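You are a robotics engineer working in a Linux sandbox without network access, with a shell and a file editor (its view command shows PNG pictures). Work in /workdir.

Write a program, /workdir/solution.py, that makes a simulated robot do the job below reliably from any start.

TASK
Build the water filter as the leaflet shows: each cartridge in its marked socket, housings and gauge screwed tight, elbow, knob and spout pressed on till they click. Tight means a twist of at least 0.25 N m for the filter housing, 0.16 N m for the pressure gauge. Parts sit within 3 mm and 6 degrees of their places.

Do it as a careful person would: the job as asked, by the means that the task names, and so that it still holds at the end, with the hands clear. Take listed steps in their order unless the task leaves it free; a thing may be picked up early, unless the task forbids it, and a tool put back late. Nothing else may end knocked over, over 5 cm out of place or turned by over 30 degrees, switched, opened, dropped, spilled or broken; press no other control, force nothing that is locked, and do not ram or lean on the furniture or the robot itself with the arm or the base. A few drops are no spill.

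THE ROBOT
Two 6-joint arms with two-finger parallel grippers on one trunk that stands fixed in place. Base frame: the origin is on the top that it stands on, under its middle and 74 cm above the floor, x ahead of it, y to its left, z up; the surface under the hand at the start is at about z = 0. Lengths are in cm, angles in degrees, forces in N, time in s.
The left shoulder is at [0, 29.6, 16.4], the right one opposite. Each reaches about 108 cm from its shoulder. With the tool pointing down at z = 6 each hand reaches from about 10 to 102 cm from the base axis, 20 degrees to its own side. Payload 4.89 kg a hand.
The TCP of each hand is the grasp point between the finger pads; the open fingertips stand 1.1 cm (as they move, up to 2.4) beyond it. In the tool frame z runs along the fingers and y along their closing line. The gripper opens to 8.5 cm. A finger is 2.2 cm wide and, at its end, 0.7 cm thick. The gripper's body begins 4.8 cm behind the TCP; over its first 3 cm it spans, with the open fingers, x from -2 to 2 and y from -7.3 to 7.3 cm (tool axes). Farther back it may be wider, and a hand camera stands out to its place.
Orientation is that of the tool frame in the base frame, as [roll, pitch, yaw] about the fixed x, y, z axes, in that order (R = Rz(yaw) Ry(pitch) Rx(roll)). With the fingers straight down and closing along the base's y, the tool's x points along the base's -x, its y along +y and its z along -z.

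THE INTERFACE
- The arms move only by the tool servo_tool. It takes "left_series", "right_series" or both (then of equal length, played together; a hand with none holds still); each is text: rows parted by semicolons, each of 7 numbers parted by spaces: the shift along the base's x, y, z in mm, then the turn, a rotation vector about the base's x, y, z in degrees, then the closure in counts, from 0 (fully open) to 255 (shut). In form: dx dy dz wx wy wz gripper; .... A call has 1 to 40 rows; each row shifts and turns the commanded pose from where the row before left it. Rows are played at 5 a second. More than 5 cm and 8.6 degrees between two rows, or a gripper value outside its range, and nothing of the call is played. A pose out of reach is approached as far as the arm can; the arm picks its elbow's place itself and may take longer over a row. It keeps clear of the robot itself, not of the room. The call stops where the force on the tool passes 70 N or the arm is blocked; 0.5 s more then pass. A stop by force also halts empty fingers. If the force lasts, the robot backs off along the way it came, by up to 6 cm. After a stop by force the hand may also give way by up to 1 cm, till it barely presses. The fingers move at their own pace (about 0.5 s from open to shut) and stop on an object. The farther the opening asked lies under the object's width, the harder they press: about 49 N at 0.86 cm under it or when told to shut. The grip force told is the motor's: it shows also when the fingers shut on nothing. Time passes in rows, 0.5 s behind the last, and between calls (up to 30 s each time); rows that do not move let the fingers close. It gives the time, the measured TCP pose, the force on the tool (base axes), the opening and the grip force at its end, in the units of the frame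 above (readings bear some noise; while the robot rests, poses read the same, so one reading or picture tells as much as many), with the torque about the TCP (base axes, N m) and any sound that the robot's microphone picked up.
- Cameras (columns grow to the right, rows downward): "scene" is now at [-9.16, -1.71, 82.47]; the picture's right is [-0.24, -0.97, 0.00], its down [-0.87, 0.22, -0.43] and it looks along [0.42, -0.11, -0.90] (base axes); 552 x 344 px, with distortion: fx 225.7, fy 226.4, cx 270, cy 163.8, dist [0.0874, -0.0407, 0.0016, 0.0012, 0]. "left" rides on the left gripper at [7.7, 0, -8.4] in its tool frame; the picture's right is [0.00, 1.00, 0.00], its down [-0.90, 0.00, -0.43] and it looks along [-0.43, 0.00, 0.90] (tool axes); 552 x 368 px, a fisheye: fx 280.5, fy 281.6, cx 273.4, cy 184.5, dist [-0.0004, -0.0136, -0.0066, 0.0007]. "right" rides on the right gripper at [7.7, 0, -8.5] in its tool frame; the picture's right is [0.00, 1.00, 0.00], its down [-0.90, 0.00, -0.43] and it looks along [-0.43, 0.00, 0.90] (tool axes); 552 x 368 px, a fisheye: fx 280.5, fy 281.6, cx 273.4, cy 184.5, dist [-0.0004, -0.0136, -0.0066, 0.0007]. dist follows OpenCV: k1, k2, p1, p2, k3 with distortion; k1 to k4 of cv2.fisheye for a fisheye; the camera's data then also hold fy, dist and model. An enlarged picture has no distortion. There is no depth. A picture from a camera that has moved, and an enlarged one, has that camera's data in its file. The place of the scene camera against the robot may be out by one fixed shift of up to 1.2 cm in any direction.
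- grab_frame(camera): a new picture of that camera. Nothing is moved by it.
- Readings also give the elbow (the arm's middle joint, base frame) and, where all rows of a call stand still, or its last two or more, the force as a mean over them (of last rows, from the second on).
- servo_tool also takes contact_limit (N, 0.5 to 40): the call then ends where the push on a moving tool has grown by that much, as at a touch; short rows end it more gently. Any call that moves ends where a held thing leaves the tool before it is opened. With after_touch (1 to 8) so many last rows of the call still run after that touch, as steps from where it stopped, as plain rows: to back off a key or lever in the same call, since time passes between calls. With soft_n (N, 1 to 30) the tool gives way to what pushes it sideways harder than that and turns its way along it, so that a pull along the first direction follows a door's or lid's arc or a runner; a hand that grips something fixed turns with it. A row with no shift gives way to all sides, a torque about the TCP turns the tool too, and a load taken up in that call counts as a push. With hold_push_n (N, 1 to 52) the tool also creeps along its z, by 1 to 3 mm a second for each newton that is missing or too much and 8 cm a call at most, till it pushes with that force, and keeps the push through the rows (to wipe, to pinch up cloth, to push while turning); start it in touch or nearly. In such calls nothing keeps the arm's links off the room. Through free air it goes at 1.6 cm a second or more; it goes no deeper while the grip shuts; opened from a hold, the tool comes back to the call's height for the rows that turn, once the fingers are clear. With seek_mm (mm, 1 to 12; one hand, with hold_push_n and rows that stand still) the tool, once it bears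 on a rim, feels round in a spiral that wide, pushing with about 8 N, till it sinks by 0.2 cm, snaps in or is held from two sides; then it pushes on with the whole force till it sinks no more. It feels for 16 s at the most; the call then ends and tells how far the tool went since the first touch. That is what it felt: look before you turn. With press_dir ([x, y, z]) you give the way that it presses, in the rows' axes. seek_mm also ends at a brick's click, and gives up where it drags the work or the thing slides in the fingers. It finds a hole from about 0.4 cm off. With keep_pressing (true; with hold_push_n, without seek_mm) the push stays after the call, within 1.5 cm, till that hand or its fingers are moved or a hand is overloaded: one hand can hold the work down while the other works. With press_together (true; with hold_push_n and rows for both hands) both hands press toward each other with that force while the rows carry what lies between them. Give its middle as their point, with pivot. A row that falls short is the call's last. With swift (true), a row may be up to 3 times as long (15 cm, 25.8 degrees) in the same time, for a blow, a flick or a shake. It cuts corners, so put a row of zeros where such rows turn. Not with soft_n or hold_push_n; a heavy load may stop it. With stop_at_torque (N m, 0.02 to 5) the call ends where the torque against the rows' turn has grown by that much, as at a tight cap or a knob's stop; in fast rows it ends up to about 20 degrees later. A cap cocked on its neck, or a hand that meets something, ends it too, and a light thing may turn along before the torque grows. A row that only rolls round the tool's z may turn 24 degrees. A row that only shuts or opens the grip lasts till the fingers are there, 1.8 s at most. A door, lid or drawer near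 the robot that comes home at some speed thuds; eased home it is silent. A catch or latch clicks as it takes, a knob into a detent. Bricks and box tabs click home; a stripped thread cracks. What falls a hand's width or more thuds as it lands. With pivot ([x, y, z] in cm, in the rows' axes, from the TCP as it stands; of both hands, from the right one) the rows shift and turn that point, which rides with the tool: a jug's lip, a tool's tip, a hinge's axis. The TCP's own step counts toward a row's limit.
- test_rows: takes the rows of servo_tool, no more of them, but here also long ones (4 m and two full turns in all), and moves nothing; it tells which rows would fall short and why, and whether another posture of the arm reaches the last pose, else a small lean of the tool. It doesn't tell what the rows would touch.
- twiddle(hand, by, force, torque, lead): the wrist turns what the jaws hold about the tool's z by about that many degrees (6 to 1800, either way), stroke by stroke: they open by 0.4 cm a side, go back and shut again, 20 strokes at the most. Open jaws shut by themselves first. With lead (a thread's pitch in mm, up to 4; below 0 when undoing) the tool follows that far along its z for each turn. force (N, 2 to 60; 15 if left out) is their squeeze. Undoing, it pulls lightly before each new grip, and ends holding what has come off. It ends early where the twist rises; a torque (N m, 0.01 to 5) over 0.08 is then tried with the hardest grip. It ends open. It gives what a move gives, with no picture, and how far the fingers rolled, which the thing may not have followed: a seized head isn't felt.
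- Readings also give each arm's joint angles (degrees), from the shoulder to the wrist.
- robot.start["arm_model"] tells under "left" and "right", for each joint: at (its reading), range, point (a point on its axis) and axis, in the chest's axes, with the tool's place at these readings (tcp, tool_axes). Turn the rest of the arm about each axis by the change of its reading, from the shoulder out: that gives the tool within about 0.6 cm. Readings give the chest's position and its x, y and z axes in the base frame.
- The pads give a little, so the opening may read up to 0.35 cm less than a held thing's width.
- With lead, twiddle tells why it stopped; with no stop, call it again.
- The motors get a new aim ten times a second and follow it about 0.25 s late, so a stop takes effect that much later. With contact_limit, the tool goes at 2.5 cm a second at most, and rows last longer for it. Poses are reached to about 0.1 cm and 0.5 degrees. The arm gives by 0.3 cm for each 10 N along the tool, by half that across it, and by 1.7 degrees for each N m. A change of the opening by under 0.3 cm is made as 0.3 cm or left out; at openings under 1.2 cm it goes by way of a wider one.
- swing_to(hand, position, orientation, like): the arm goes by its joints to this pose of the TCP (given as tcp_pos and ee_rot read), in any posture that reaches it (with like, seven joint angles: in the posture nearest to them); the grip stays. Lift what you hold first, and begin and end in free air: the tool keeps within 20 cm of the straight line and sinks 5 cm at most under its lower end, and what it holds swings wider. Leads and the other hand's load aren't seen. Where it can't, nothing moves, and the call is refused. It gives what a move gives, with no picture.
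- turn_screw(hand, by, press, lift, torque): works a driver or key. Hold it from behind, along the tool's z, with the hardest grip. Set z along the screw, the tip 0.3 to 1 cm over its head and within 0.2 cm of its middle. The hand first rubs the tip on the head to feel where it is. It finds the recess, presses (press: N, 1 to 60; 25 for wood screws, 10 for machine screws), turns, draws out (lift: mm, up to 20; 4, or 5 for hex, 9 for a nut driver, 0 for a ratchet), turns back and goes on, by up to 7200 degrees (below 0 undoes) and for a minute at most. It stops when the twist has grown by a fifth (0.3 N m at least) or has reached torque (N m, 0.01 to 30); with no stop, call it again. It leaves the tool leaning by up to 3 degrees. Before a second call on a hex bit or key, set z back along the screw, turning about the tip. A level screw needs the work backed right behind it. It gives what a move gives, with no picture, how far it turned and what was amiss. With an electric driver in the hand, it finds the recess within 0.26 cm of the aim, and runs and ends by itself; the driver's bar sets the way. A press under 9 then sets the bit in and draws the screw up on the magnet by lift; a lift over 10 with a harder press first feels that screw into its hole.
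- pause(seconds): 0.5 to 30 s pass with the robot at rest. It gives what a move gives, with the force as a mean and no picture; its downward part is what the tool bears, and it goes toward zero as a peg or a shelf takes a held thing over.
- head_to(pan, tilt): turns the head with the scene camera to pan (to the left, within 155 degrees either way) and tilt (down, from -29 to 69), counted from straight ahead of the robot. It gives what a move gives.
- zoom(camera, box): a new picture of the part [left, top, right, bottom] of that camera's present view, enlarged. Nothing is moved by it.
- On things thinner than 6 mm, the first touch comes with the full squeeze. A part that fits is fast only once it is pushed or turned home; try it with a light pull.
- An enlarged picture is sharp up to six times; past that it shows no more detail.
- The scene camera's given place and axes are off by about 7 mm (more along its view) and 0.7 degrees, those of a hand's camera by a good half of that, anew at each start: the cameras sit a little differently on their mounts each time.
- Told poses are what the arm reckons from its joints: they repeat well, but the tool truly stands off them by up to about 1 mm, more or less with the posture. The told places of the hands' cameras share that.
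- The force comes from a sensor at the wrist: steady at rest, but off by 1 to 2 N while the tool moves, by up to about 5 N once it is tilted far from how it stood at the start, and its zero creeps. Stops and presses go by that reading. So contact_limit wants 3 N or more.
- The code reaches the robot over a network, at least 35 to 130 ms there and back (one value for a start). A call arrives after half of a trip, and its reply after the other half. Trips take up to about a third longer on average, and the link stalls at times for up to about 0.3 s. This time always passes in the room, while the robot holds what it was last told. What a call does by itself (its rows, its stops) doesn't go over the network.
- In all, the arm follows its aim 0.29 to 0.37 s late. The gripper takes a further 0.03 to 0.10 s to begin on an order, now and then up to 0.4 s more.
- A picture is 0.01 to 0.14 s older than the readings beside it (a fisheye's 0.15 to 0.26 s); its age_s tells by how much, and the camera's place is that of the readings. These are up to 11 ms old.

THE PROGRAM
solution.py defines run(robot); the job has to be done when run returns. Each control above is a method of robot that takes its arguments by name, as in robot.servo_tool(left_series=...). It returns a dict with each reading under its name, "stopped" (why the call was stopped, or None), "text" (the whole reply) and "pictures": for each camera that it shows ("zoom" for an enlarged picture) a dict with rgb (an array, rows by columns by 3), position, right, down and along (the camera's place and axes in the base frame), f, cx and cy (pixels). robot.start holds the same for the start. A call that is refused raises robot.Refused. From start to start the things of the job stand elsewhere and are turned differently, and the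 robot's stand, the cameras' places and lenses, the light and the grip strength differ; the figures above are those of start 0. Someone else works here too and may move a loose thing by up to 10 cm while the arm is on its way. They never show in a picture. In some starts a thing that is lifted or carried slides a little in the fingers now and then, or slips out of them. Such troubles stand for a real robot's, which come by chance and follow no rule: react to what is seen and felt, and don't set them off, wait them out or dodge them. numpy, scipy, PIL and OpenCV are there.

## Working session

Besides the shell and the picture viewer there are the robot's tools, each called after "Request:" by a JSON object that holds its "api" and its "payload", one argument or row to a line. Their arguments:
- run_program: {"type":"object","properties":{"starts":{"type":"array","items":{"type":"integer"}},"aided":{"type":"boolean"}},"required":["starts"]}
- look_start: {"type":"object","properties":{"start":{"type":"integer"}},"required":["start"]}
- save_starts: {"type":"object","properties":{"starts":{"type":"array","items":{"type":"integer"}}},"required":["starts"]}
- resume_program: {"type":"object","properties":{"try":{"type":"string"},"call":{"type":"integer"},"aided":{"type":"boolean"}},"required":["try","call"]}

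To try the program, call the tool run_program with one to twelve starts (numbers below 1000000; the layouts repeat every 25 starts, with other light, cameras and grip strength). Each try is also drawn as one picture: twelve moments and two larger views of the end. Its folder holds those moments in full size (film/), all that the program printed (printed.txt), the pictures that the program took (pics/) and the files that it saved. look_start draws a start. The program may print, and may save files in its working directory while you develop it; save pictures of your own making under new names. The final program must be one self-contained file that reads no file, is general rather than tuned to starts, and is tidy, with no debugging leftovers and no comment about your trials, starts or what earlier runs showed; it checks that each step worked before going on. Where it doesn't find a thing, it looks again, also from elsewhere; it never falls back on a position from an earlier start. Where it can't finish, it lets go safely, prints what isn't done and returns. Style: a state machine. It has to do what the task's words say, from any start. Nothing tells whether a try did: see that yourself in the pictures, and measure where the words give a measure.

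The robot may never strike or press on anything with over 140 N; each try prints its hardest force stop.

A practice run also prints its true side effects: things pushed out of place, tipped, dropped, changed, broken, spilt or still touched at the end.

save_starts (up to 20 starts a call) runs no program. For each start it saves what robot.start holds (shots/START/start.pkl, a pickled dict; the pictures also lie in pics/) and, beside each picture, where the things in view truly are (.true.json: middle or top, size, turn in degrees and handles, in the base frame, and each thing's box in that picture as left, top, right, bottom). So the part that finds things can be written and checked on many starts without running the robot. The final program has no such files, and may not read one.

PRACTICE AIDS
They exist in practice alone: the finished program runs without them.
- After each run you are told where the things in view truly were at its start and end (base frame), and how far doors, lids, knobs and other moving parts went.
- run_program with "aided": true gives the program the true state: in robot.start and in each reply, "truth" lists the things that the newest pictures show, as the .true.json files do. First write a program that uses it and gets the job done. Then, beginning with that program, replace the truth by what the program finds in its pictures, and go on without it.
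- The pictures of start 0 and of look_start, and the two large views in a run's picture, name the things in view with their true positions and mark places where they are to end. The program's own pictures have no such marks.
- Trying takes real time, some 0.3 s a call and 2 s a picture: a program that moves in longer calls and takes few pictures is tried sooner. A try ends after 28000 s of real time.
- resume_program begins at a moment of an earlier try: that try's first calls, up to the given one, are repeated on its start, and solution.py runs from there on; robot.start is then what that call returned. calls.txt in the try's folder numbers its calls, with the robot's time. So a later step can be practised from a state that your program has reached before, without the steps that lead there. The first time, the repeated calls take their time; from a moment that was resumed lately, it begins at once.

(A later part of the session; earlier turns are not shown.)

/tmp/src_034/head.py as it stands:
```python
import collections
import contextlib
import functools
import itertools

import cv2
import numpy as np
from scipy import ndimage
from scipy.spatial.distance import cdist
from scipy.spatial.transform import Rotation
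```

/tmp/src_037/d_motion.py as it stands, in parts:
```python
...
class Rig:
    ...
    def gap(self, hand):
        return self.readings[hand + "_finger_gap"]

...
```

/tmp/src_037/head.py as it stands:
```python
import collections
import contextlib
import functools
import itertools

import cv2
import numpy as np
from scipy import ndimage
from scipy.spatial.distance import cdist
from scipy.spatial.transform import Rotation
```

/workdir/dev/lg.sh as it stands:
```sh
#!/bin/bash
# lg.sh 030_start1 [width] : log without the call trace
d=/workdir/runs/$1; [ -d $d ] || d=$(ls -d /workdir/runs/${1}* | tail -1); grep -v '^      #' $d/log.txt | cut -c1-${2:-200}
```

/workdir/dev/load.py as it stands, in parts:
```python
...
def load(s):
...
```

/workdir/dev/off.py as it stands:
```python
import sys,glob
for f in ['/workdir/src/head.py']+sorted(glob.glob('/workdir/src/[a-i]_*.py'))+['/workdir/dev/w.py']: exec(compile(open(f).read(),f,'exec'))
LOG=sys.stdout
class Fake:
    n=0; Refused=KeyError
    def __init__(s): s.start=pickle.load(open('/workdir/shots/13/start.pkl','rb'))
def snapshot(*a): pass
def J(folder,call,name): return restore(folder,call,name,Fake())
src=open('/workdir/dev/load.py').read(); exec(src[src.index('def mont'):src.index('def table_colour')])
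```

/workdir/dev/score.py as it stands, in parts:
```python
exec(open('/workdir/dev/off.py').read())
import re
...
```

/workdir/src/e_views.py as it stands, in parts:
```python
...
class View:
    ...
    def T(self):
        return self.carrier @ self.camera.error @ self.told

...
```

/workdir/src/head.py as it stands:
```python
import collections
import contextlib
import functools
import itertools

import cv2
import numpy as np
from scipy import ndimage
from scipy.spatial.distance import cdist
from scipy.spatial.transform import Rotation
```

Request:
{"api": "run_program", "payload": {
  "starts": [100,106,110,111,115,116,118,119,120,121],
  "aided": true
}}

```text
start 100: the program ran to its end; ended at 1523 s after 701 calls; force stops 0; side effects: none; picture: runs/038_start100/film.png
truly, at the start (base frame, cm): filter base middle [41.3, -20.4, 2.7], turned 81.0 degrees; rubber gasket middle [28.7, 26.6, 1.8], turned -91.0 degrees; sediment cartridge middle [26.2, -17.9, 5.0], turned -105.0 degrees; rubber gasket middle [28.5, 18.1, 1.8], turned -91.0 degrees; carbon cartridge middle [47.5, 1.4, 5.0], turned 156.0 degrees; rubber gasket middle [28.4, 9.6, 1.8], turned -91.0 degrees; mineral cartridge middle [13.1, 11.3, 5.0], turned -91.0 degrees; mesh strainer middle [30.1, -8.5, 1.3], turned -175.0 degrees; filter housing middle [41.2, -69.4, 2.9], turned -111.0 degrees; filter housing middle [36.5, -46.1, 2.9], turned 141.0 degrees; filter housing middle [37.4, -58.4, 5.4], turned -84.0 degrees; inlet elbow middle [24.9, -30.1, 0.9], turned -172.0 degrees; pressure gauge middle [45.5, -39.4, 1.5], turned 65.0 degrees; tap knob middle [50.9, -57.6, 1.4], turned 79.0 degrees; swan-neck spout middle [50.4, -48.7, 0.7], turned -18.0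 degrees; water filter leaflet middle [67.7, -19.6, 13.3], turned -89.0 degrees
truly, at the end (base frame, cm): filter base middle [41.3, -20.4, 2.7], turned 81.0 degrees; rubber gasket middle [39.9, -11.7, 3.3], turned 170.0 degrees; sediment cartridge middle [37.1, -28.2, 8.0], turned -100.0 degrees; rubber gasket middle [38.6, -19.9, 3.3], turned 141.0 degrees; carbon cartridge middle [38.5, -20.0, 8.0], turned 46.0 degrees; rubber gasket middle [37.3, -28.2, 3.2], turned -102.0 degrees; mineral cartridge middle [39.9, -11.7, 8.0], turned -73.0 degrees; mesh strainer middle [30.1, -8.5, 1.3], turned -175.0 degrees; filter housing middle [43.9, 4.4, 5.4], turned -55.0 degrees; filter housing middle [37.2, -28.2, 8.8], turned 136.0 degrees; filter housing middle [38.5, -19.9, 8.8], turned 149.0 degrees; inlet elbow middle [24.9, -30.1, 0.9], turned -172.0 degrees; pressure gauge middle [45.5, -39.4, 1.5], turned 65.0 degrees; tap knob middle [50.9, -57.6, 1.4], turned 79.0 degrees; swan-neck spout middle [50.4, -48.7, 0.7], turned -18.0 degrees
  in pass_over #573
setback: the housing isn't to be seen in the right hand
  in pass_over #582
setback: the housing isn't to be seen in the right hand
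  in pass_over #596
setback: the left hand met something on its way to the housing
  in aim #645
setback: the housing met something above its seat
  in aim #659
setback: the housing met something above its seat
  in aim #692
setback: the housing met something above its seat
not done: housing, strainer, elbow, gauge, knob, spout
end #701 t1523 cpu179 left 6 mem 335

start 106: the program ran to its end; ended at 889 s after 512 calls; force stops 0; side effects: none; picture: runs/038_start106/film.png
truly, at the start (base frame, cm): filter base middle [34.8, 3.1, 2.7], turned -134.0 degrees; rubber gasket middle [25.3, 41.6, 1.8], turned -95.0 degrees; sediment cartridge middle [36.4, 47.6, 5.0], turned 115.0 degrees; rubber gasket middle [24.6, 33.1, 1.8], turned -95.0 degrees; carbon cartridge middle [38.2, 36.3, 5.0], turned 140.0 degrees; rubber gasket middle [23.8, 24.6, 1.8], turned -95.0 degrees; mineral cartridge middle [57.3, 44.7, 5.0], turned 115.0 degrees; mesh strainer middle [14.7, -17.1, 1.3], turned -85.0 degrees; filter housing middle [46.4, -21.3, 2.9], turned -91.0 degrees; filter housing middle [36.2, -47.2, 2.9], turned -161.0 degrees; filter housing middle [44.5, -31.9, 2.9], turned 178.0 degrees; inlet elbow middle [17.5, -32.8, 0.9], turned 140.0 degrees; pressure gauge middle [15.6, -1.8, 1.5], turned -128.0 degrees; tap knob middle [19.8, -44.3, 1.4], turned 120.0 degrees; swan-neck spout middle [31.0, -25.9, 1.2], turned -51.0 degrees; water filter leaflet middle [62.9, 6.7, 13.3], turned -87.0 degrees
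truly, at the end (base frame, cm): filter base middle [34.8, 3.1, 2.7], turned -134.0 degrees; rubber gasket middle [30.9, -5.0, 3.3], turned 110.0 degrees; sediment cartridge middle [42.6, 7.1, 8.0], turned 161.0 degrees; rubber gasket middle [36.9, 1.1, 3.3], turned 15.0 degrees; carbon cartridge middle [36.9, 1.1, 8.0], turned 122.0 degrees; rubber gasket middle [42.7, 7.2, 3.3], turned -98.0 degrees; mineral cartridge middle [50.4, 23.4, 1.8], turned 176.0 degrees; filter housing middle [46.4, -21.3, 2.9], turned -91.0 degrees; filter housing middle [36.2, -47.2, 2.9], turned -161.0 degrees; filter housing middle [44.5, -31.9, 2.9], turned 178.0 degrees; inlet elbow middle [17.5, -32.8, 0.9], turned 140.0 degrees; pressure gauge middle [15.6, -1.8, 1.5], turned -128.0 degrees; tap knob middle [19.8, -44.3, 1.4], turned 120.0 degrees; swan-neck spout middle [31.0, -25.9, 1.2], turned -51.0 degrees; straw pad middle [36.5, -107.9, 7.5], turned 0.0 degrees; straw pad middle [36.5, -112.5, 7.5], turned 0.0 degrees
  in carry #334
setback: the mineral slipped out of the left hand
  in make_room #361
setback: neither hand can take the mineral
  in make_room #386
setback: neither hand can take the mineral
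  in make_room #409
setback: neither hand can take the mineral
  in make_room #433
setback: neither hand can take the mineral
  in make_room #460
setback: neither hand can take the mineral
  in make_room #487
setback: neither hand can take the mineral
  in make_room #510
setback: neither hand can take the mineral
not done: mineral, housing, housing, housing, strainer, elbow, gauge, knob, spout
end #512 t889 cpu193 left 9 mem 327

start 110: the program ran to its end; ended at 2148 s after 1030 calls; force stops 0; side effects: none; picture: runs/038_start110/film.png
truly, at the start (base frame, cm): filter base middle [31.0, -6.7, 2.7], turned -89.0 degrees; rubber gasket middle [34.9, 31.2, 1.8], turned -123.0 degrees; sediment cartridge middle [17.4, -3.6, 5.0], turned 103.0 degrees; rubber gasket middle [30.2, 24.1, 1.8], turned -123.0 degrees; carbon cartridge middle [51.6, 24.2, 5.0], turned -174.0 degrees; rubber gasket middle [25.6, 16.9, 1.8], turned -123.0 degrees; mineral cartridge middle [44.8, 5.9, 5.0], turned -105.0 degrees; mesh strainer middle [45.3, -10.9, 1.3], turned -85.0 degrees; filter housing middle [44.2, -40.4, 2.9], turned 3.0 degrees; filter housing middle [38.8, -29.1, 2.9], turned -76.0 degrees; filter housing middle [17.8, -20.6, 2.9], turned 152.0 degrees; inlet elbow middle [19.8, -44.3, 0.9], turned -97.0 degrees; pressure gauge middle [23.5, -59.3, 1.5], turned 64.0 degrees; tap knob middle [32.0, -49.3, 1.4], turned 27.0 degrees; swan-neck spout middle [7.2, -15.0, 0.7], turned -145.0 degrees; water filter leaflet middle [64.4, -14.5, 13.3], turned -89.0 degrees
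truly, at the end (base frame, cm): filter base middle [30.9, -6.8, 2.7], turned -89.0 degrees; rubber gasket middle [33.8, -15.1, 3.2], turned 50.0 degrees; sediment cartridge middle [33.6, 1.7, 8.0], turned -105.0 degrees; rubber gasket middle [33.7, -6.8, 3.2], turned 74.0 degrees; carbon cartridge middle [33.8, -6.8, 8.0], turned -129.0 degrees; rubber gasket middle [33.5, 1.7, 3.2], turned -101.0 degrees; mineral cartridge middle [33.9, -15.2, 8.0], turned -86.0 degrees; mesh strainer middle [26.3, 3.9, 4.3], turned -94.0 degrees; filter housing middle [33.9, -15.1, 8.8], turned -6.0 degrees; filter housing middle [33.7, -6.7, 8.8], turned -7.0 degrees; filter housing middle [33.6, 1.7, 8.8], turned -99.0 degrees; inlet elbow middle [26.4, 4.7, 5.9], turned -96.0 degrees; pressure gauge middle [26.4, -2.7, 5.1], turned -98.0 degrees; tap knob middle [26.6, -11.1, 5.2], turned -3.0 degrees; swan-neck spout middle [26.7, -19.7, 8.8], turned -90.0 degrees
end #1030 t2148 cpu195 left 0 mem 326

start 111: the program ran to its end; ended at 2132 s after 1139 calls; force stops 0; side effects: none; picture: runs/038_start111/film.png
truly, at the start (base frame, cm): filter base middle [30.7, -6.5, 2.7], turned -91.0 degrees; rubber gasket middle [19.8, 32.9, 1.8], turned -84.0 degrees; sediment cartridge middle [11.8, 20.6, 5.0], turned 85.0 degrees; rubber gasket middle [20.7, 24.5, 1.8], turned -84.0 degrees; carbon cartridge middle [33.0, 45.7, 5.0], turned 131.0 degrees; rubber gasket middle [21.6, 16.0, 1.8], turned -84.0 degrees; mineral cartridge middle [52.7, 28.8, 5.0], turned 99.0 degrees; mesh strainer middle [37.4, -24.3, 1.3], turned 84.0 degrees; filter housing middle [12.5, -4.3, 2.9], turned -131.0 degrees; filter housing middle [19.3, -60.3, 2.9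], turned 109.0 degrees; filter housing middle [3.1, -26.1, 2.9], turned 82.0 degrees; inlet elbow middle [30.9, -34.3, 0.9], turned -41.0 degrees; pressure gauge middle [28.2, -28.6, 1.5], turned 28.0 degrees; tap knob middle [34.8, -55.2, 1.4], turned 90.0 degrees; swan-neck spout middle [41.0, -36.1, 0.7], turned 140.0 degrees; water filter leaflet middle [62.1, -13.5, 13.3], turned -84.0 degrees
truly, at the end (base frame, cm): filter base middle [30.7, -6.4, 2.7], turned -90.0 degrees; rubber gasket middle [33.4, -14.9, 3.2], turned 102.0 degrees; sediment cartridge middle [33.6, 2.0, 8.0], turned 64.0 degrees; rubber gasket middle [33.5, -6.5, 3.2], turned 82.0 degrees; carbon cartridge middle [33.5, -6.4, 8.0], turned 52.0 degrees; rubber gasket middle [33.6, 1.9, 3.2], turned -102.0 degrees; mineral cartridge middle [33.4, -14.9, 8.0], turned 12.0 degrees; mesh strainer middle [26.3, 4.4, 4.3], turned 36.0 degrees; filter housing middle [33.5, 1.9, 8.8], turned 160.0 degrees; filter housing middle [33.4, -14.9, 8.8], turned 40.0 degrees; filter housing middle [33.5, -6.5, 8.8], turned 28.0 degrees; inlet elbow middle [26.4, 5.2, 5.9], turned -91.0 degrees; pressure gauge middle [26.3, -2.2, 5.1], turned 116.0 degrees; tap knob middle [26.3, -10.6, 5.2], turned -155.0 degrees; swan-neck spout middle [26.3, -19.2, 8.8], turned -88.0 degrees
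  in carry #528
setback: the housing slipped out of the right hand
end #1139 t2132 cpu224 left 0 mem 340

start 115: the program ran to its end; ended at 1837 s after 803 calls; force stops 0; side effects: wf housing0 on the floor; picture: runs/038_start115/film.png
truly, at the start (base frame, cm): filter base middle [40.1, -5.5, 2.7], turned -96.0 degrees; rubber gasket middle [29.8, 31.9, 1.8], turned -64.0 degrees; sediment cartridge middle [19.3, -4.7, 5.0], turned 81.0 degrees; rubber gasket middle [33.5, 24.2, 1.8], turned -64.0 degrees; carbon cartridge middle [45.3, 29.2, 5.0], turned -1.0 degrees; rubber gasket middle [37.2, 16.6, 1.8], turned -64.0 degrees; mineral cartridge middle [19.5, 16.6, 5.0], turned -8.0 degrees; mesh strainer middle [30.2, -42.5, 1.3], turned 12.0 degrees; filter housing middle [46.5, -25.5, 2.9], turned 2.0 degrees; filter housing middle [49.1, -41.8, 2.9], turned 81.0 degrees; filter housing middle [34.5, -56.1, 2.9], turned -104.0 degrees; inlet elbow middle [38.3, -25.8, 0.9], turned -141.0 degrees; pressure gauge middle [34.9, -41.0, 1.5], turned -2.0 degrees; tap knob middle [23.9, -58.0, 1.4], turned -129.0 degrees; swan-neck spout middle [23.4, -18.5, 1.3], turned 12.0 degrees; water filter leaflet middle [65.4, 0.8, 13.3], turned -90.0 degrees
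truly, at the end (base frame, cm): filter base middle [40.0, -5.4, 2.7], turned -96.0 degrees; rubber gasket middle [42.0, -14.0, 3.3], turned 101.0 degrees; sediment cartridge middle [43.7, 2.7, 8.0], turned 58.0 degrees; rubber gasket middle [42.8, -5.8, 3.2], turned -132.0 degrees; carbon cartridge middle [42.9, -5.8, 8.0], turned -57.0 degrees; rubber gasket middle [43.7, 2.7, 3.2], turned 173.0 degrees; mineral cartridge middle [41.9, -14.1, 8.0], turned 145.0 degrees; mesh strainer middle [30.2, -42.5, 1.3], turned 12.0 degrees; filter housing middle [-38.4, 40.6, -71.1], turned -104.0 degrees; filter housing middle [43.7, 2.6, 8.8], turned 169.0 degrees; filter housing middle [42.8, -5.7, 8.8], turned -12.0 degrees; inlet elbow middle [38.3, -25.8, 0.9], turned -141.0 degrees; pressure gauge middle [34.9, -41.0, 1.5], turned -2.0 degrees; tap knob middle [23.9, -58.0, 1.4], turned -129.0 degrees; swan-neck spout middle [23.4, -18.5, 1.3], turned 12.0 degrees
  in carry #401
setback: the housing slipped out of the right hand
no housing is to be found
not done: housing, strainer, elbow, gauge, knob, spout
end #803 t1837 cpu249 left 6 mem 371

start 116: the program ran to its end; ended at 2307 s after 1104 calls; force stops 0; side effects: none; picture: runs/038_start116/film.png
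truly, at the start (base frame, cm): filter base middle [34.8, 9.3, 2.7], turned -91.0 degrees; rubber gasket middle [22.1, 35.5, 1.8], turned -96.0 degrees; sediment cartridge middle [7.2, 14.9, 5.0], turned -21.0 degrees; rubber gasket middle [21.2, 27.1, 1.8], turned -96.0 degrees; carbon cartridge middle [24.9, 49.9, 5.0], turned -134.0 degrees; rubber gasket middle [20.4, 18.6, 1.8], turned -96.0 degrees; mineral cartridge middle [30.8, 28.1, 5.0], turned -141.0 degrees; mesh strainer middle [44.4, -23.2, 1.3], turned 174.0 degrees; filter housing middle [41.6, -13.8, 2.9], turned -108.0 degrees; filter housing middle [55.2, -31.1, 2.9], turned -12.0 degrees; filter housing middle [34.0, -37.7, 2.9], turned -11.0 degrees; inlet elbow middle [20.6, 4.7, 0.9], turned -144.0 degrees; pressure gauge middle [29.2, -12.3, 1.5], turned 40.0 degrees; tap knob middle [5.7, -19.3, 1.4], turned -172.0 degrees; swan-neck spout middle [20.2, -53.9, 0.7], turned -53.0 degrees; water filter leaflet middle [63.0, -0.7, 13.3], turned -101.0 degrees
truly, at the end (base frame, cm): filter base middle [34.8, 9.3, 2.7], turned -91.0 degrees; rubber gasket middle [37.5, 0.9, 3.2], turned 55.0 degrees; sediment cartridge middle [37.6, 17.6, 8.0], turned -30.0 degrees; rubber gasket middle [37.6, 9.1, 3.2], turned -92.0 degrees; carbon cartridge middle [37.6, 9.3, 8.0], turned 34.0 degrees; rubber gasket middle [37.6, 17.6, 3.2], turned 14.0 degrees; mineral cartridge middle [37.4, 0.8, 8.0], turned 120.0 degrees; mesh strainer middle [30.4, 20.1, 4.3], turned 84.0 degrees; filter housing middle [37.7, 17.6, 8.8], turned 174.0 degrees; filter housing middle [37.6, 9.2, 8.8], turned 45.0 degrees; filter housing middle [37.5, 0.8, 8.8], turned 38.0 degrees; pressure gauge middle [30.4,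 13.5, 5.1], turned 143.0 degrees; tap knob middle [30.3, 5.1, 5.2], turned -92.0 degrees; swan-neck spout middle [30.2, -3.5, 8.8], turned -89.0 degrees; straw pad middle [31.5, -112.9, 7.5], turned 0.0 degrees
  in insert #137
setback: the gasket doesn't go into its seat
  in pass_over #142
setback: the hands can't meet to pass on the gasket
  in pass_over #144
setback: the hands can't meet to pass on the gasket
  in pick #764
setback: the elbow isn't where it was
end #1104 t2307 cpu231 left 0 mem 373

start 118: the program ran to its end; ended at 2636 s after 1330 calls; force stops 0; side effects: none; picture: runs/038_start118/film.png
truly, at the start (base frame, cm): filter base middle [28.5, -11.7, 2.7], turned -91.0 degrees; rubber gasket middle [12.7, 29.1, 1.8], turned -89.0 degrees; sediment cartridge middle [21.5, 23.3, 5.0], turned 60.0 degrees; rubber gasket middle [12.9, 20.6, 1.8], turned -89.0 degrees; carbon cartridge middle [22.3, 15.2, 5.0], turned -28.0 degrees; rubber gasket middle [13.1, 12.1, 1.8], turned -89.0 degrees; mineral cartridge middle [35.2, 12.2, 5.0], turned -52.0 degrees; filter housing middle [42.8, -26.3, 2.9], turned 108.0 degrees; filter housing middle [30.3, -30.5, 2.9], turned 31.0 degrees; filter housing middle [43.4, -53.1, 2.9], turned -98.0 degrees; inlet elbow middle [16.7, -16.9, 0.9], turned -152.0 degrees; pressure gauge middle [44.7, -36.6, 1.5], turned 38.0 degrees; tap knob middle [1.8, -24.1, 1.4], turned 157.0 degrees; swan-neck spout middle [29.9, -43.0, 0.7], turned -108.0 degrees; water filter leaflet middle [63.0, -8.5, 13.3], turned -83.0 degrees
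truly, at the end (base frame, cm): filter base middle [28.5, -11.6, 2.7], turned -91.0 degrees; rubber gasket middle [31.2, -20.0, 3.2], turned 68.0 degrees; sediment cartridge middle [31.5, -3.2, 8.0], turned 100.0 degrees; rubber gasket middle [31.4, -11.5, 3.2], turned -30.0 degrees; carbon cartridge middle [31.4, -11.6, 8.0], turned -15.0 degrees; mineral cartridge middle [31.3, -20.0, 8.0], turned -64.0 degrees; filter housing middle [31.3, -11.6, 8.8], turned -172.0 degrees; filter housing middle [31.5, -3.2, 8.8], turned 39.0 degrees; filter housing middle [31.2, -20.0, 8.8], turned 90.0 degrees; inlet elbow middle [24.3, 0.1, 5.9], turned -91.0 degrees; pressure gauge middle [24.2, -7.3, 5.1], turned 113.0 degrees; tap knob middle [24.1, -15.7, 5.2], turned -33.0 degrees; swan-neck spout middle [24.1, -24.3, 8.8], turned -86.0 degrees
  in pick #295
setback: the carbon slipped out of the right hand
  in locate #322
setback: the carbon isn't where it was
  in pick #623
setback: the housing slipped out of the right hand
  in carry #768
setback: the housing slipped out of the left hand
  in carry #894
setback: the strainer slipped out of the right hand
end #1330 t2636 cpu334 left 0 mem 334

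start 119: the program ran to its end; ended at 2009 s after 985 calls; force stops 0; side effects: none; picture: runs/038_start119/film.png
truly, at the start (base frame, cm): filter base middle [34.0, 2.6, 2.7], turned -93.0 degrees; rubber gasket middle [16.0, 29.2, 1.8], turned -105.0 degrees; sediment cartridge middle [21.3, -6.6, 5.0], turned -48.0 degrees; rubber gasket middle [13.8, 21.0, 1.8], turned -105.0 degrees; carbon cartridge middle [50.8, 40.3, 5.0], turned -116.0 degrees; rubber gasket middle [11.6, 12.8, 1.8], turned -105.0 degrees; mineral cartridge middle [35.8, 36.2, 5.0], turned 25.0 degrees; mesh strainer middle [18.3, -20.9, 1.3], turned 46.0 degrees; filter housing middle [48.7, 11.8, 2.9], turned 67.0 degrees; filter housing middle [34.0, -20.7, 2.9], turned 83.0 degrees; filter housing middle [45.6, -27.5, 2.9], turned 95.0 degrees; inlet elbow middle [50.5, -9.6, 0.9], turned -117.0 degrees; pressure gauge middle [12.8, -27.0, 1.5], turned 142.0 degrees; tap knob middle [46.0, -17.3, 1.4], turned -79.0 degrees; swan-neck spout middle [35.9, -33.6, 0.7], turned -173.0 degrees; water filter leaflet middle [66.8, 9.9, 13.3], turned -87.0 degrees
truly, at the end (base frame, cm): filter base middle [33.8, 2.5, 2.7], turned -93.0 degrees; rubber gasket middle [36.2, -6.0, 3.2], turned 32.0 degrees; sediment cartridge middle [37.0, 10.9, 8.0], turned 154.0 degrees; rubber gasket middle [36.6, 2.4, 3.2], turned 118.0 degrees; carbon cartridge middle [36.7, 2.4, 8.0], turned -15.0 degrees; rubber gasket middle [37.1, 10.8, 3.2], turned -36.0 degrees; mineral cartridge middle [36.3, -6.0, 8.0], turned -141.0 degrees; mesh strainer middle [29.9, 13.6, 4.3], turned 10.0 degrees; filter housing middle [37.0, 10.8, 8.8], turned 67.0 degrees; filter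 housing middle [36.6, 2.4, 8.8], turned 172.0 degrees; filter housing middle [36.3, -6.0, 8.8], turned -7.0 degrees; inlet elbow middle [29.9, 14.3, 5.9], turned -92.0 degrees; pressure gauge middle [29.6, 6.9, 5.1], turned -120.0 degrees; tap knob middle [29.2, -1.5, 5.2], turned -28.0 degrees; swan-neck spout middle [28.8, -10.1, 8.8], turned -94.0 degrees; straw pad middle [36.5, -107.9, 7.5], turned 0.0 degrees
end #985 t2009 cpu196 left 0 mem 344

start 120: the program ran to its end; ended at 2048 s after 1039 calls; force stops 0; side effects: none; picture: runs/038_start120/film.png
truly, at the start (base frame, cm): filter base middle [29.5, -6.9, 2.7], turned 5.0 degrees; rubber gasket middle [25.5, 32.9, 1.8], turned -70.0 degrees; sediment cartridge middle [43.0, 8.0, 5.0], turned 179.0 degrees; rubber gasket middle [28.4, 24.9, 1.8], turned -70.0 degrees; carbon cartridge middle [39.8, 24.8, 5.0], turned -118.0 degrees; rubber gasket middle [31.4, 17.0, 1.8], turned -70.0 degrees; mineral cartridge middle [12.5, 21.3, 5.0], turned -159.0 degrees; mesh strainer middle [48.2, -4.6, 1.3], turned 106.0 degrees; filter housing middle [11.8, -27.2, 2.9], turned -77.0 degrees; filter housing middle [25.0, -61.3, 2.9], turned -80.0 degrees; filter housing middle [55.9, -41.0, 2.9], turned -147.0 degrees; inlet elbow middle [50.3, -16.2, 0.9], turned 173.0 degrees; pressure gauge middle [41.3, -26.3, 1.5], turned -41.0 degrees; tap knob middle [42.3, -51.6, 1.4], turned 76.0 degrees; swan-neck spout middle [33.8, -36.8, 0.7], turned 150.0 degrees; water filter leaflet middle [68.1, -3.3, 13.3], turned -81.0 degrees
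truly, at the end (base frame, cm): filter base middle [29.4, -6.8, 2.7], turned 6.0 degrees; rubber gasket middle [37.5, -3.1, 3.2], turned 104.0 degrees; sediment cartridge middle [20.8, -4.9, 8.0], turned -128.0 degrees; rubber gasket middle [29.1, -3.9, 3.2], turned 96.0 degrees; carbon cartridge middle [29.2, -4.1, 8.0], turned -12.0 degrees; rubber gasket middle [20.8, -5.0, 3.2], turned -86.0 degrees; mineral cartridge middle [37.6, -3.1, 8.0], turned -123.0 degrees; mesh strainer middle [19.1, -12.3, 4.3], turned -161.0 degrees; filter housing middle [20.8, -4.9, 8.8], turned 60.0 degrees; filter housing middle [37.5, -3.1, 8.8], turned 138.0 degrees; filter housing middle [29.1, -4.0, 8.8], turned 137.0 degrees; inlet elbow middle [18.3, -12.4, 5.9], turned 5.0 degrees; pressure gauge middle [25.7, -11.6, 5.1], turned -166.0 degrees; tap knob middle [34.1, -10.7, 5.2], turned -119.0 degrees; swan-neck spout middle [42.6, -9.8, 8.8], turned 6.0 degrees
end #1039 t2048 cpu208 left 0 mem 345

start 121: the program ran to its end; ended at 2239 s after 1113 calls; force stops 0; side effects: none; picture: runs/038_start121/film.png
truly, at the start (base frame, cm): filter base middle [30.4, -5.7, 2.7], turned -79.0 degrees; rubber gasket middle [24.8, 31.3, 1.8], turned -97.0 degrees; sediment cartridge middle [46.8, 9.0, 5.0], turned 173.0 degrees; rubber gasket middle [23.8, 22.8, 1.8], turned -97.0 degrees; carbon cartridge middle [47.3, 33.8, 5.0], turned -91.0 degrees; rubber gasket middle [22.8, 14.4, 1.8], turned -97.0 degrees; mineral cartridge middle [37.2, 30.4, 5.0], turned 4.0 degrees; mesh strainer middle [42.0, -27.3, 1.3], turned 172.0 degrees; filter housing middle [49.5, -5.9, 2.9], turned 13.0 degrees; filter housing middle [48.4, -28.0, 2.9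], turned 100.0 degrees; filter housing middle [41.6, -44.2, 2.9], turned -5.0 degrees; inlet elbow middle [16.5, -27.0, 0.9], turned 143.0 degrees; pressure gauge middle [10.9, -11.3, 1.5], turned -56.0 degrees; tap knob middle [26.9, -28.6, 2.4], turned -31.0 degrees; swan-neck spout middle [31.5, -56.9, 0.7], turned -34.0 degrees; water filter leaflet middle [67.8, -7.0, 13.3], turned -89.0 degrees
truly, at the end (base frame, cm): filter base middle [30.4, -5.7, 2.7], turned -79.0 degrees; rubber gasket middle [34.7, -13.4, 3.2], turned 141.0 degrees; sediment cartridge middle [31.5, 3.0, 8.0], turned 67.0 degrees; rubber gasket middle [33.1, -5.2, 3.2], turned 79.0 degrees; carbon cartridge middle [33.1, -5.2, 8.0], turned 55.0 degrees; rubber gasket middle [31.5, 3.0, 3.2], turned -143.0 degrees; mineral cartridge middle [34.8, -13.5, 8.0], turned -12.0 degrees; mesh strainer middle [23.9, 4.0, 4.3], turned 120.0 degrees; filter housing middle [31.5, 3.1, 8.8], turned 155.0 degrees; filter housing middle [33.1, -5.1, 8.8], turned 7.0 degrees; filter housing middle [34.8, -13.4, 8.8], turned 114.0 degrees; inlet elbow middle [23.8, 4.8, 5.9], turned -79.0 degrees; pressure gauge middle [25.2, -2.4, 5.1], turned -61.0 degrees; tap knob middle [26.9, -10.7, 5.2], turned 60.0 degrees; swan-neck spout middle [28.6, -19.1, 8.8], turned -78.0 degrees
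  in pick #567
setback: the housing isn't where it was
  in press #1032
setback: the spout doesn't go home
  in press #1050
setback: the spout doesn't go home
  in press #1065
setback: the spout doesn't go home
end #1113 t2238 cpu215 left 0 mem 331
```

```bash
cd /workdir; dev/lg.sh 038_start100 165 | grep -E 'find housing' | head -6; dev/lg.sh 038_start100 165 | sed -n '/^NEXT_STEP #5[4-6][0-9]/,/^PASS_OVER #58/p' | head -20; echo; dev/lg.sh 038_start106 165 | sed -n '/^CARRY #33/,/^MAKE_ROOM #38/p' | grep -v NEXT_STEP | head -24
```

```text
    find housing ['0.11 [14.6 18.5  3.3]', '0.10 [14.8 63.2  2.2]', '0.09 [26.8 58.9  2.7]', '0.08 [11.2 16.7  3.6]'] 1s
    find housing ['0.11 [-6.1 43.2  2.9]', '0.09 [-5.7 24.4  3.2]', '0.09 [-13.3  39.    2. ]', '0.07 [-4.1 23.9  2.8]'] 0s
    find housing ['0.74 [ 36.3 -46.1   2.9]', '0.17 [ 33.4 -43.8   2.9]', '0.17 [ 34.1 -40.8   3.1]', '0.16 [ 31.7 -43.9   2.4]'] 1s
    find housing ['0.10 [-11.9 -23.1   6.1]', '0.09 [-11.9 -23.2   4.1]', '0.09 [-11.9 -23.5   2.9]', '0.07 [-11.7 -25.6   3. ]'] 0s
    find housing ['0.77 [ 36.4 -46.2   2.9]', '0.71 [ 37.3 -58.5   5.2]', '0.70 [ 41.  -69.5   2.6]', '0.60 [ 37.2 -46.9   2.9]', '0.56 [ 41.4 -68.5   2.7]'] 9s
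NEXT_STEP #556 t1158 cpu146 housing
LOCATE #556 t1158 cpu146 housing
    follow #558 housing 0.63 views 1 at [ 41.11 -69.45   2.94] moved [0.13 0.05 0.26] [-0.5  0.2 -0.3] err [-0.09 -0.05  0.04]
PICK #558 t1161 cpu146 housing
    pick #558 right side lean 0 on True
    follow #562 housing 0.62 views 1 at [ 41.18 -69.37   2.93] moved [ 0.05  0.09 -0.01] [-0.   0.   0.3] err [-0.02  0.03  0.03]
    follow #562 housing 0.70 views 2 at [ 41.17 -69.38   2.95] moved [-0.01 -0.01  0.02] [ 0. -0. -0.] err [-0.03  0.02  0.05]
PASS_OVER #568 t1181 cpu148 housing
    meeting #568 lean 0 at [45.29  4.45 14.22]
  !! Setback("the housing isn't to be seen in the right hand") [('pass_over', 2072), ('weigh_up', 1849)]
RECOVER #573 t1200 cpu151 housing
    find base ['0.40 [ 41.6 -20.1   2.6]', '0.31 [ 41.7 -18.2   2.7]', '0.31 [ 41.1 -20.2   2.7]'] 0s
PASS_OVER #575 t1204 cpu152 housing
    meeting #575 lean 0 at [42.71  8.45 14.22]
  !! Setback("the housing isn't to be seen in the right hand") [('pass_over', 2072), ('weigh_up', 1849)]
RECOVER #582 t1225 cpu154 housing
    find base ['0.47 [ 41.3 -20.3   2.7]', '0.27 [ 43.9 -18.1   2.6]', '0.25 [ 43.8 -26.7   2.6]'] 0s
PASS_OVER #584 t1229 cpu155 housing

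CARRY #332 t692 cpu124 mineral
  !! Setback('the mineral slipped out of the left hand') [('carry', 2111), ('approach', 973), ('travel', 951), ('play', 695)]
RECOVER #334 t700 cpu124 mineral
    forget #337 mineral [52.29 28.15 27.49] err [ 1.99  4.75 25.69]
    find housing ['0.14 [11.4 64.4  2.4]', '0.11 [13.3 65.7  3.3]', '0.11 [27.6 39.6  5.7]', '0.09 [12.2 68.6  2.5]'] 1s
    find sediment ['0.22 [17.9 45.6  5.6]', '0.20 [22.3 41.1  6.7]', '0.20 [12.9 66.3  5.1]'] 0s
    find carbon ['0.27 [13.7 35.8  5.2]', '0.19 [18.7 30.2  5.1]', '0.17 [19.5 33.4  5.5]'] 0s
    follow #344 carbon 0.24 views 1 at [13.72 35.76  5.2 ] moved [0. 0. 0.] [0. 0. 0.] err [-23.18  34.66  -2.8 ]
    find mineral ['0.14 [25.1 39.3  6.3]', '0.13 [22.4 41.1  6.7]', '0.11 [16.4 46.7  6. ]'] 0s
    find housing ['0.10 [-6.3 64.   3. ]', '0.10 [-12.2  51.1   2.1]', '0.10 [-12.2  45.1   3.1]', '0.07 [-12.1  41.6   3.4]'] 0s
    find sediment ['0.24 [-7.5 60.4  5.2]', '0.22 [-7.5 63.   5.1]', '0.22 [-11.1  43.1   5.1]'] 0s
    find carbon ['0.18 [-8.  38.2  5.5]', '0.14 [-7.7 33.3  4.9]', '0.13 [-8.  23.3  4.6]'] 0s
    find mineral ['0.17 [-11.1  42.9   5.4]', '0.16 [-11.2  50.7   5. ]', '0.11 [-8.  19.8  5.4]'] 0s
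    find housing ['0.13 [ 20.3 -41.9   3.3]', '0.12 [ 31.4 -34.5   4.8]', '0.12 [ 18.2 -43.2   2.6]', '0.12 [ 32.9 -45.8   2.5]'] 1s
    find sediment ['0.31 [ 30.7 -38.3   3.8]', '0.28 [ 30.4 -39.7   6. ]', '0.24 [ 30.5 -36.6   5.1]'] 0s
    follow #351 sediment 0.27 views 1 at [ 30.73 -38.3    3.85] moved [0. 0. 0.] [0. 0. 0.] err [-11.87 -45.4   -4.15]
    follow #352 sediment 0.28 views 1 at [ 30.41 -39.69   5.95] moved [0. 0. 0.] [0. 0. 0.] err [-12.19 -46.79  -2.05]
    find carbon ['0.29 [ 30.5 -35.5   4.7]', '0.23 [ 30.5 -37.    4.6]', '0.20 [ 30.7 -32.1   5.1]'] 0s
    follow #353 carbon 0.29 views 1 at [ 30.54 -35.46   4.7 ] moved [0. 0. 0.] [0. 0. 0.] err [ -6.36 -36.56  -3.3 ]
    find mineral ['0.19 [ 30.4 -35.8   5.1]', '0.17 [ 30.9 -38.8   5.1]', '0.15 [ 32.5 -49.7   5.4]'] 0s
    find housing ['0.12 [ -6.1 -54.6   3.1]', '0.09 [ -6.  -55.5   1.7]', '0.09 [ -6.1 -56.7   3.2]', '0.09 [ -6.1 -59.    3.5]'] 0s
    find sediment ['0.25 [ -7.2 -54.    4.6]', '0.25 [ -7.2 -53.7   5.9]', '0.21 [ -7.1 -49.4   5. ]'] 0s
    follow #354 sediment 0.26 views 1 at [ -7.18 -53.99   4.62] moved [0. 0. 0.] [0. 0. 0.] err [-49.78 -61.09  -3.38]
    follow #355 sediment 0.27 views 1 at [ -7.25 -53.71   5.93] moved [0. 0. 0.] [0. 0. 0.] err [-49.85 -60.81  -2.07]
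```

```bash
cd /workdir && export OMP_NUM_THREADS=1 OPENBLAS_NUM_THREADS=1 && cat > /tmp/a.py <<'E'
exec(open('/workdir/dev/off.py').read())
src=open('/workdir/dev/load.py').read(); print(src[src.index('def mont'):src.index('def table_colour')][:900])
job=J('038_start100',573,'failed'); th=job.part
print([(t['centre'],t['yaw'],t['tilt']) for t in job.recent[-1].truth if 'housing' in t['name']], th.centre, th.T[:3,2])
print(job.rig.gap('right'), [v.call for v in job.recent])
E
python3 /tmp/a.py; grep -E '^ +#(56[3-9]|57[0-3]) ' runs/038_start100/log.txt | sed 's/stopped in row/SR/; s/(.* hand): touch.*//' | cut -c1-140; dev/lg.sh 038_start106 165 | sed -n '/^SEARCH #35/,/^MAKE_ROOM #38/p' | head -12
```

```text
def mont(ims,cols,size=400,name='/tmp/m.png'):
    ims=[cv2.resize(i if i.ndim==3 else np.dstack([i]*3),(size,size),interpolation=cv2.INTER_AREA if size<552 else cv2.INTER_CUBIC)[...,::-1] for i in ims]
    while len(ims)%cols: ims.append(ims[0]*0)
    cv2.imwrite(name,np.vstack([np.hstack(ims[i:i+cols]) for i in range(0,len(ims),cols)]))
def overlay(v,things,holder=None,crop=None):
    S=2; im=cv2.resize((255*(v.rgb/255.)**.8).astype(np.uint8),None,fx=S,fy=S,interpolation=cv2.INTER_CUBIC); us=[]
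    for t in things:
        C=to_camera(v,holder)@t.T
        if apply(C,t.shape.centre)[2]<4: continue
        P,_,w=t.shape.edges(inv(C)[:3,3],200+20*t.shape.reach); X=apply(C,P); ok=v.shows(X)[2] if hasattr(v,'range') else np.ones(len(P),bool)
        for u,k,ww in zip((v.pixels(X)+.5)*S-.5,ok,w):
            if np.abs(u).max()<5000: cv2.circle(im,(int(round(u[0])),int(round(u[1]))),1,((255,
[([43.6, 9.3, 13.4], 110.0, 139), ([37.2, -28.2, 8.8], 136.0, 0), ([38.5, -19.9, 8.8], 149.0, 0)] [43.97  7.99 18.07] [-0.24  0.66  0.71]
5.76 [572, 573]
      #563 r n3 [41.52, -68.58, 7.19] [-179.8, -0.3, 68.9] F [0.0, 0.2, -1.2] T [-0.04, -0.03, -0.01] g 7.09 0.1 
      #564 r n7 contac=4 [41.43, -68.61, 4.67] [-179.8, -0.4, 68.9] F [-0.1, 0.4, -0.8] T [-0.07, -0.04, -0.01] g 7.09 0.0 
      #565 r n10 contac=3.5 [41.41, -68.57, 3.64] [-179.8, -0.4, 68.9] F [-0.1, 0.1, -1.3] T [-0.02, -0.03, -0.01] g 7.09 0.0 
      #566 r n1 [41.42, -68.58, 3.66] [-179.8, -0.4, 68.9] F [-0.7, 0.9, 1.7] T [0.22, -0.15, 0.03] g 5.8 55.0 
      #567 r n6 contac=7 [41.41, -68.59, 5.58] [-179.8, -0.4, 68.9] F [0.0, 0.4, -2.3] T [-0.05, -0.03, -0.02] g 5.8 55.0 
      #568 r n7 [41.39, -68.54, 15.56] [-179.8, -0.4, 68.9] F [-0.2, -0.1, -2.6] T [-0.02, -0.05, -0.01] g 5.76 54.1 
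      #569 r n40 [44.34, 6.96, 17.97] [-179.9, 45.1, -70.0] F [0.5, 3.6, -0.6] T [-0.38, 0.08, 0.06] g 5.76 54.9 
      #570 l n1 [34.11, 80.05, 37.95] [179.8, 0.1, -110.1] F [0.4, -0.1, -0.3] T [-0.01, 0.03, 0.0] g 7.36 0.0 
      #571 l n32 [40.81, 16.6, 27.23] [134.8, -0.1, 19.8] F [0.3, 0.5, 1.1] T [0.05, 0.05, -0.03] g 7.36 0.0 
SEARCH #356 t718 cpu131 mineral
    find mineral ['0.70 [50.3 23.5  1.8]', '0.66 [50.3 23.3  1.6]', '0.64 [50.3 23.4  1.8]'] 1s
    find mineral ['0.24 [40.9 16.6  7.6]', '0.24 [41.  14.9  3.9]', '0.24 [41.5 17.1  9.3]'] 0s
    follow #360 mineral 0.70 views 1 at [50.28 23.47  1.79] moved [0.02 0.01 0.14] [-1.1  0.1  0.1] err [-0.12  0.07 -0.01]
NEXT_STEP #360 t729 cpu133 mineral
LOCATE #360 t729 cpu133 mineral
    follow #361 mineral 0.68 views 1 at [50.26 23.52  1.79] moved [-0.03  0.06 -0.  ] [ 0.  -0.  -0.1] err [-0.14  0.12 -0.01]
PICK #361 t729 cpu133 mineral
    pick #361 None
MAKE_ROOM #361 t729 cpu134 mineral
  !! Setback('neither hand can take the mineral') [('make_room', 2038)]
RECOVER #361 t729 cpu134 mineral
```

```bash
cd /workdir; ls; wc -l src/*; ls runs | tail -12; cat dev/mk.sh dev/build.sh dev/lg.sh dev/ed.py dev/off.py
```

```text
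__pycache__
dev
pics
runs
shots
solution.py
src
start0
tab.py
   101 src/a_geometry.py
   203 src/b_shapes.py
   114 src/b_z_parts.py
   162 src/c_arms.py
   389 src/d_motion.py
   186 src/e_views.py
   226 src/f_match.py
   232 src/g_grips.py
   271 src/h_eyes.py
    10 src/head.py
   523 src/i_job.py
  2417 total
037_start114
037_start124
038_start100
038_start106
038_start110
038_start111
038_start115
038_start116
038_start118
038_start119
038_start120
038_start121
#!/bin/bash
# mk.sh [folder call state] [extra.py]
cd /workdir; dev/build.sh solution.py dev/w.py
if [ -n "$3" ]; then echo "RESUME=('$1',$2,'$3')" >> solution.py; shift 3; fi
[ -n "$1" ] && cat "$1" >> solution.py
python3 -m py_compile solution.py && echo built
#!/bin/bash
# build.sh out extra...
cd /workdir; out=$1; shift
cat src/head.py src/[a-i]_*.py "$@" > $out
#!/bin/bash
# lg.sh 030_start1 [width] : log without the call trace
d=/workdir/runs/$1; [ -d $d ] || d=$(ls -d /workdir/runs/${1}* | tail -1); grep -v '^      #' $d/log.txt | cut -c1-${2:-200}
def sub(p,a,b):
    s=open(p).read(); assert s.count(a)==1,(p,a,s.count(a)); open(p,'w').write(s.replace(a,b))
def span(p,a,b,new):
    s=open(p).read(); i=s.index(a); j=s.index(b,i) if b else len(s); open(p,'w').write(s[:i]+new+s[j:])
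A,B,P,C,M,V,F,G,H,J=['/workdir/src/'+x for x in 'a_geometry.py b_shapes.py b_z_parts.py c_arms.py d_motion.py e_views.py f_match.py g_grips.py h_eyes.py i_job.py'.split()]
W='/workdir/dev/w.py'
import sys,glob
for f in ['/workdir/src/head.py']+sorted(glob.glob('/workdir/src/[a-i]_*.py'))+['/workdir/dev/w.py']: exec(compile(open(f).read(),f,'exec'))
LOG=sys.stdout
class Fake:
    n=0; Refused=KeyError
    def __init__(s): s.start=pickle.load(open('/workdir/shots/13/start.pkl','rb'))
def snapshot(*a): pass
def J(folder,call,name): return restore(folder,call,name,Fake())
src=open('/workdir/dev/load.py').read(); exec(src[src.index('def mont'):src.index('def table_colour')])
```

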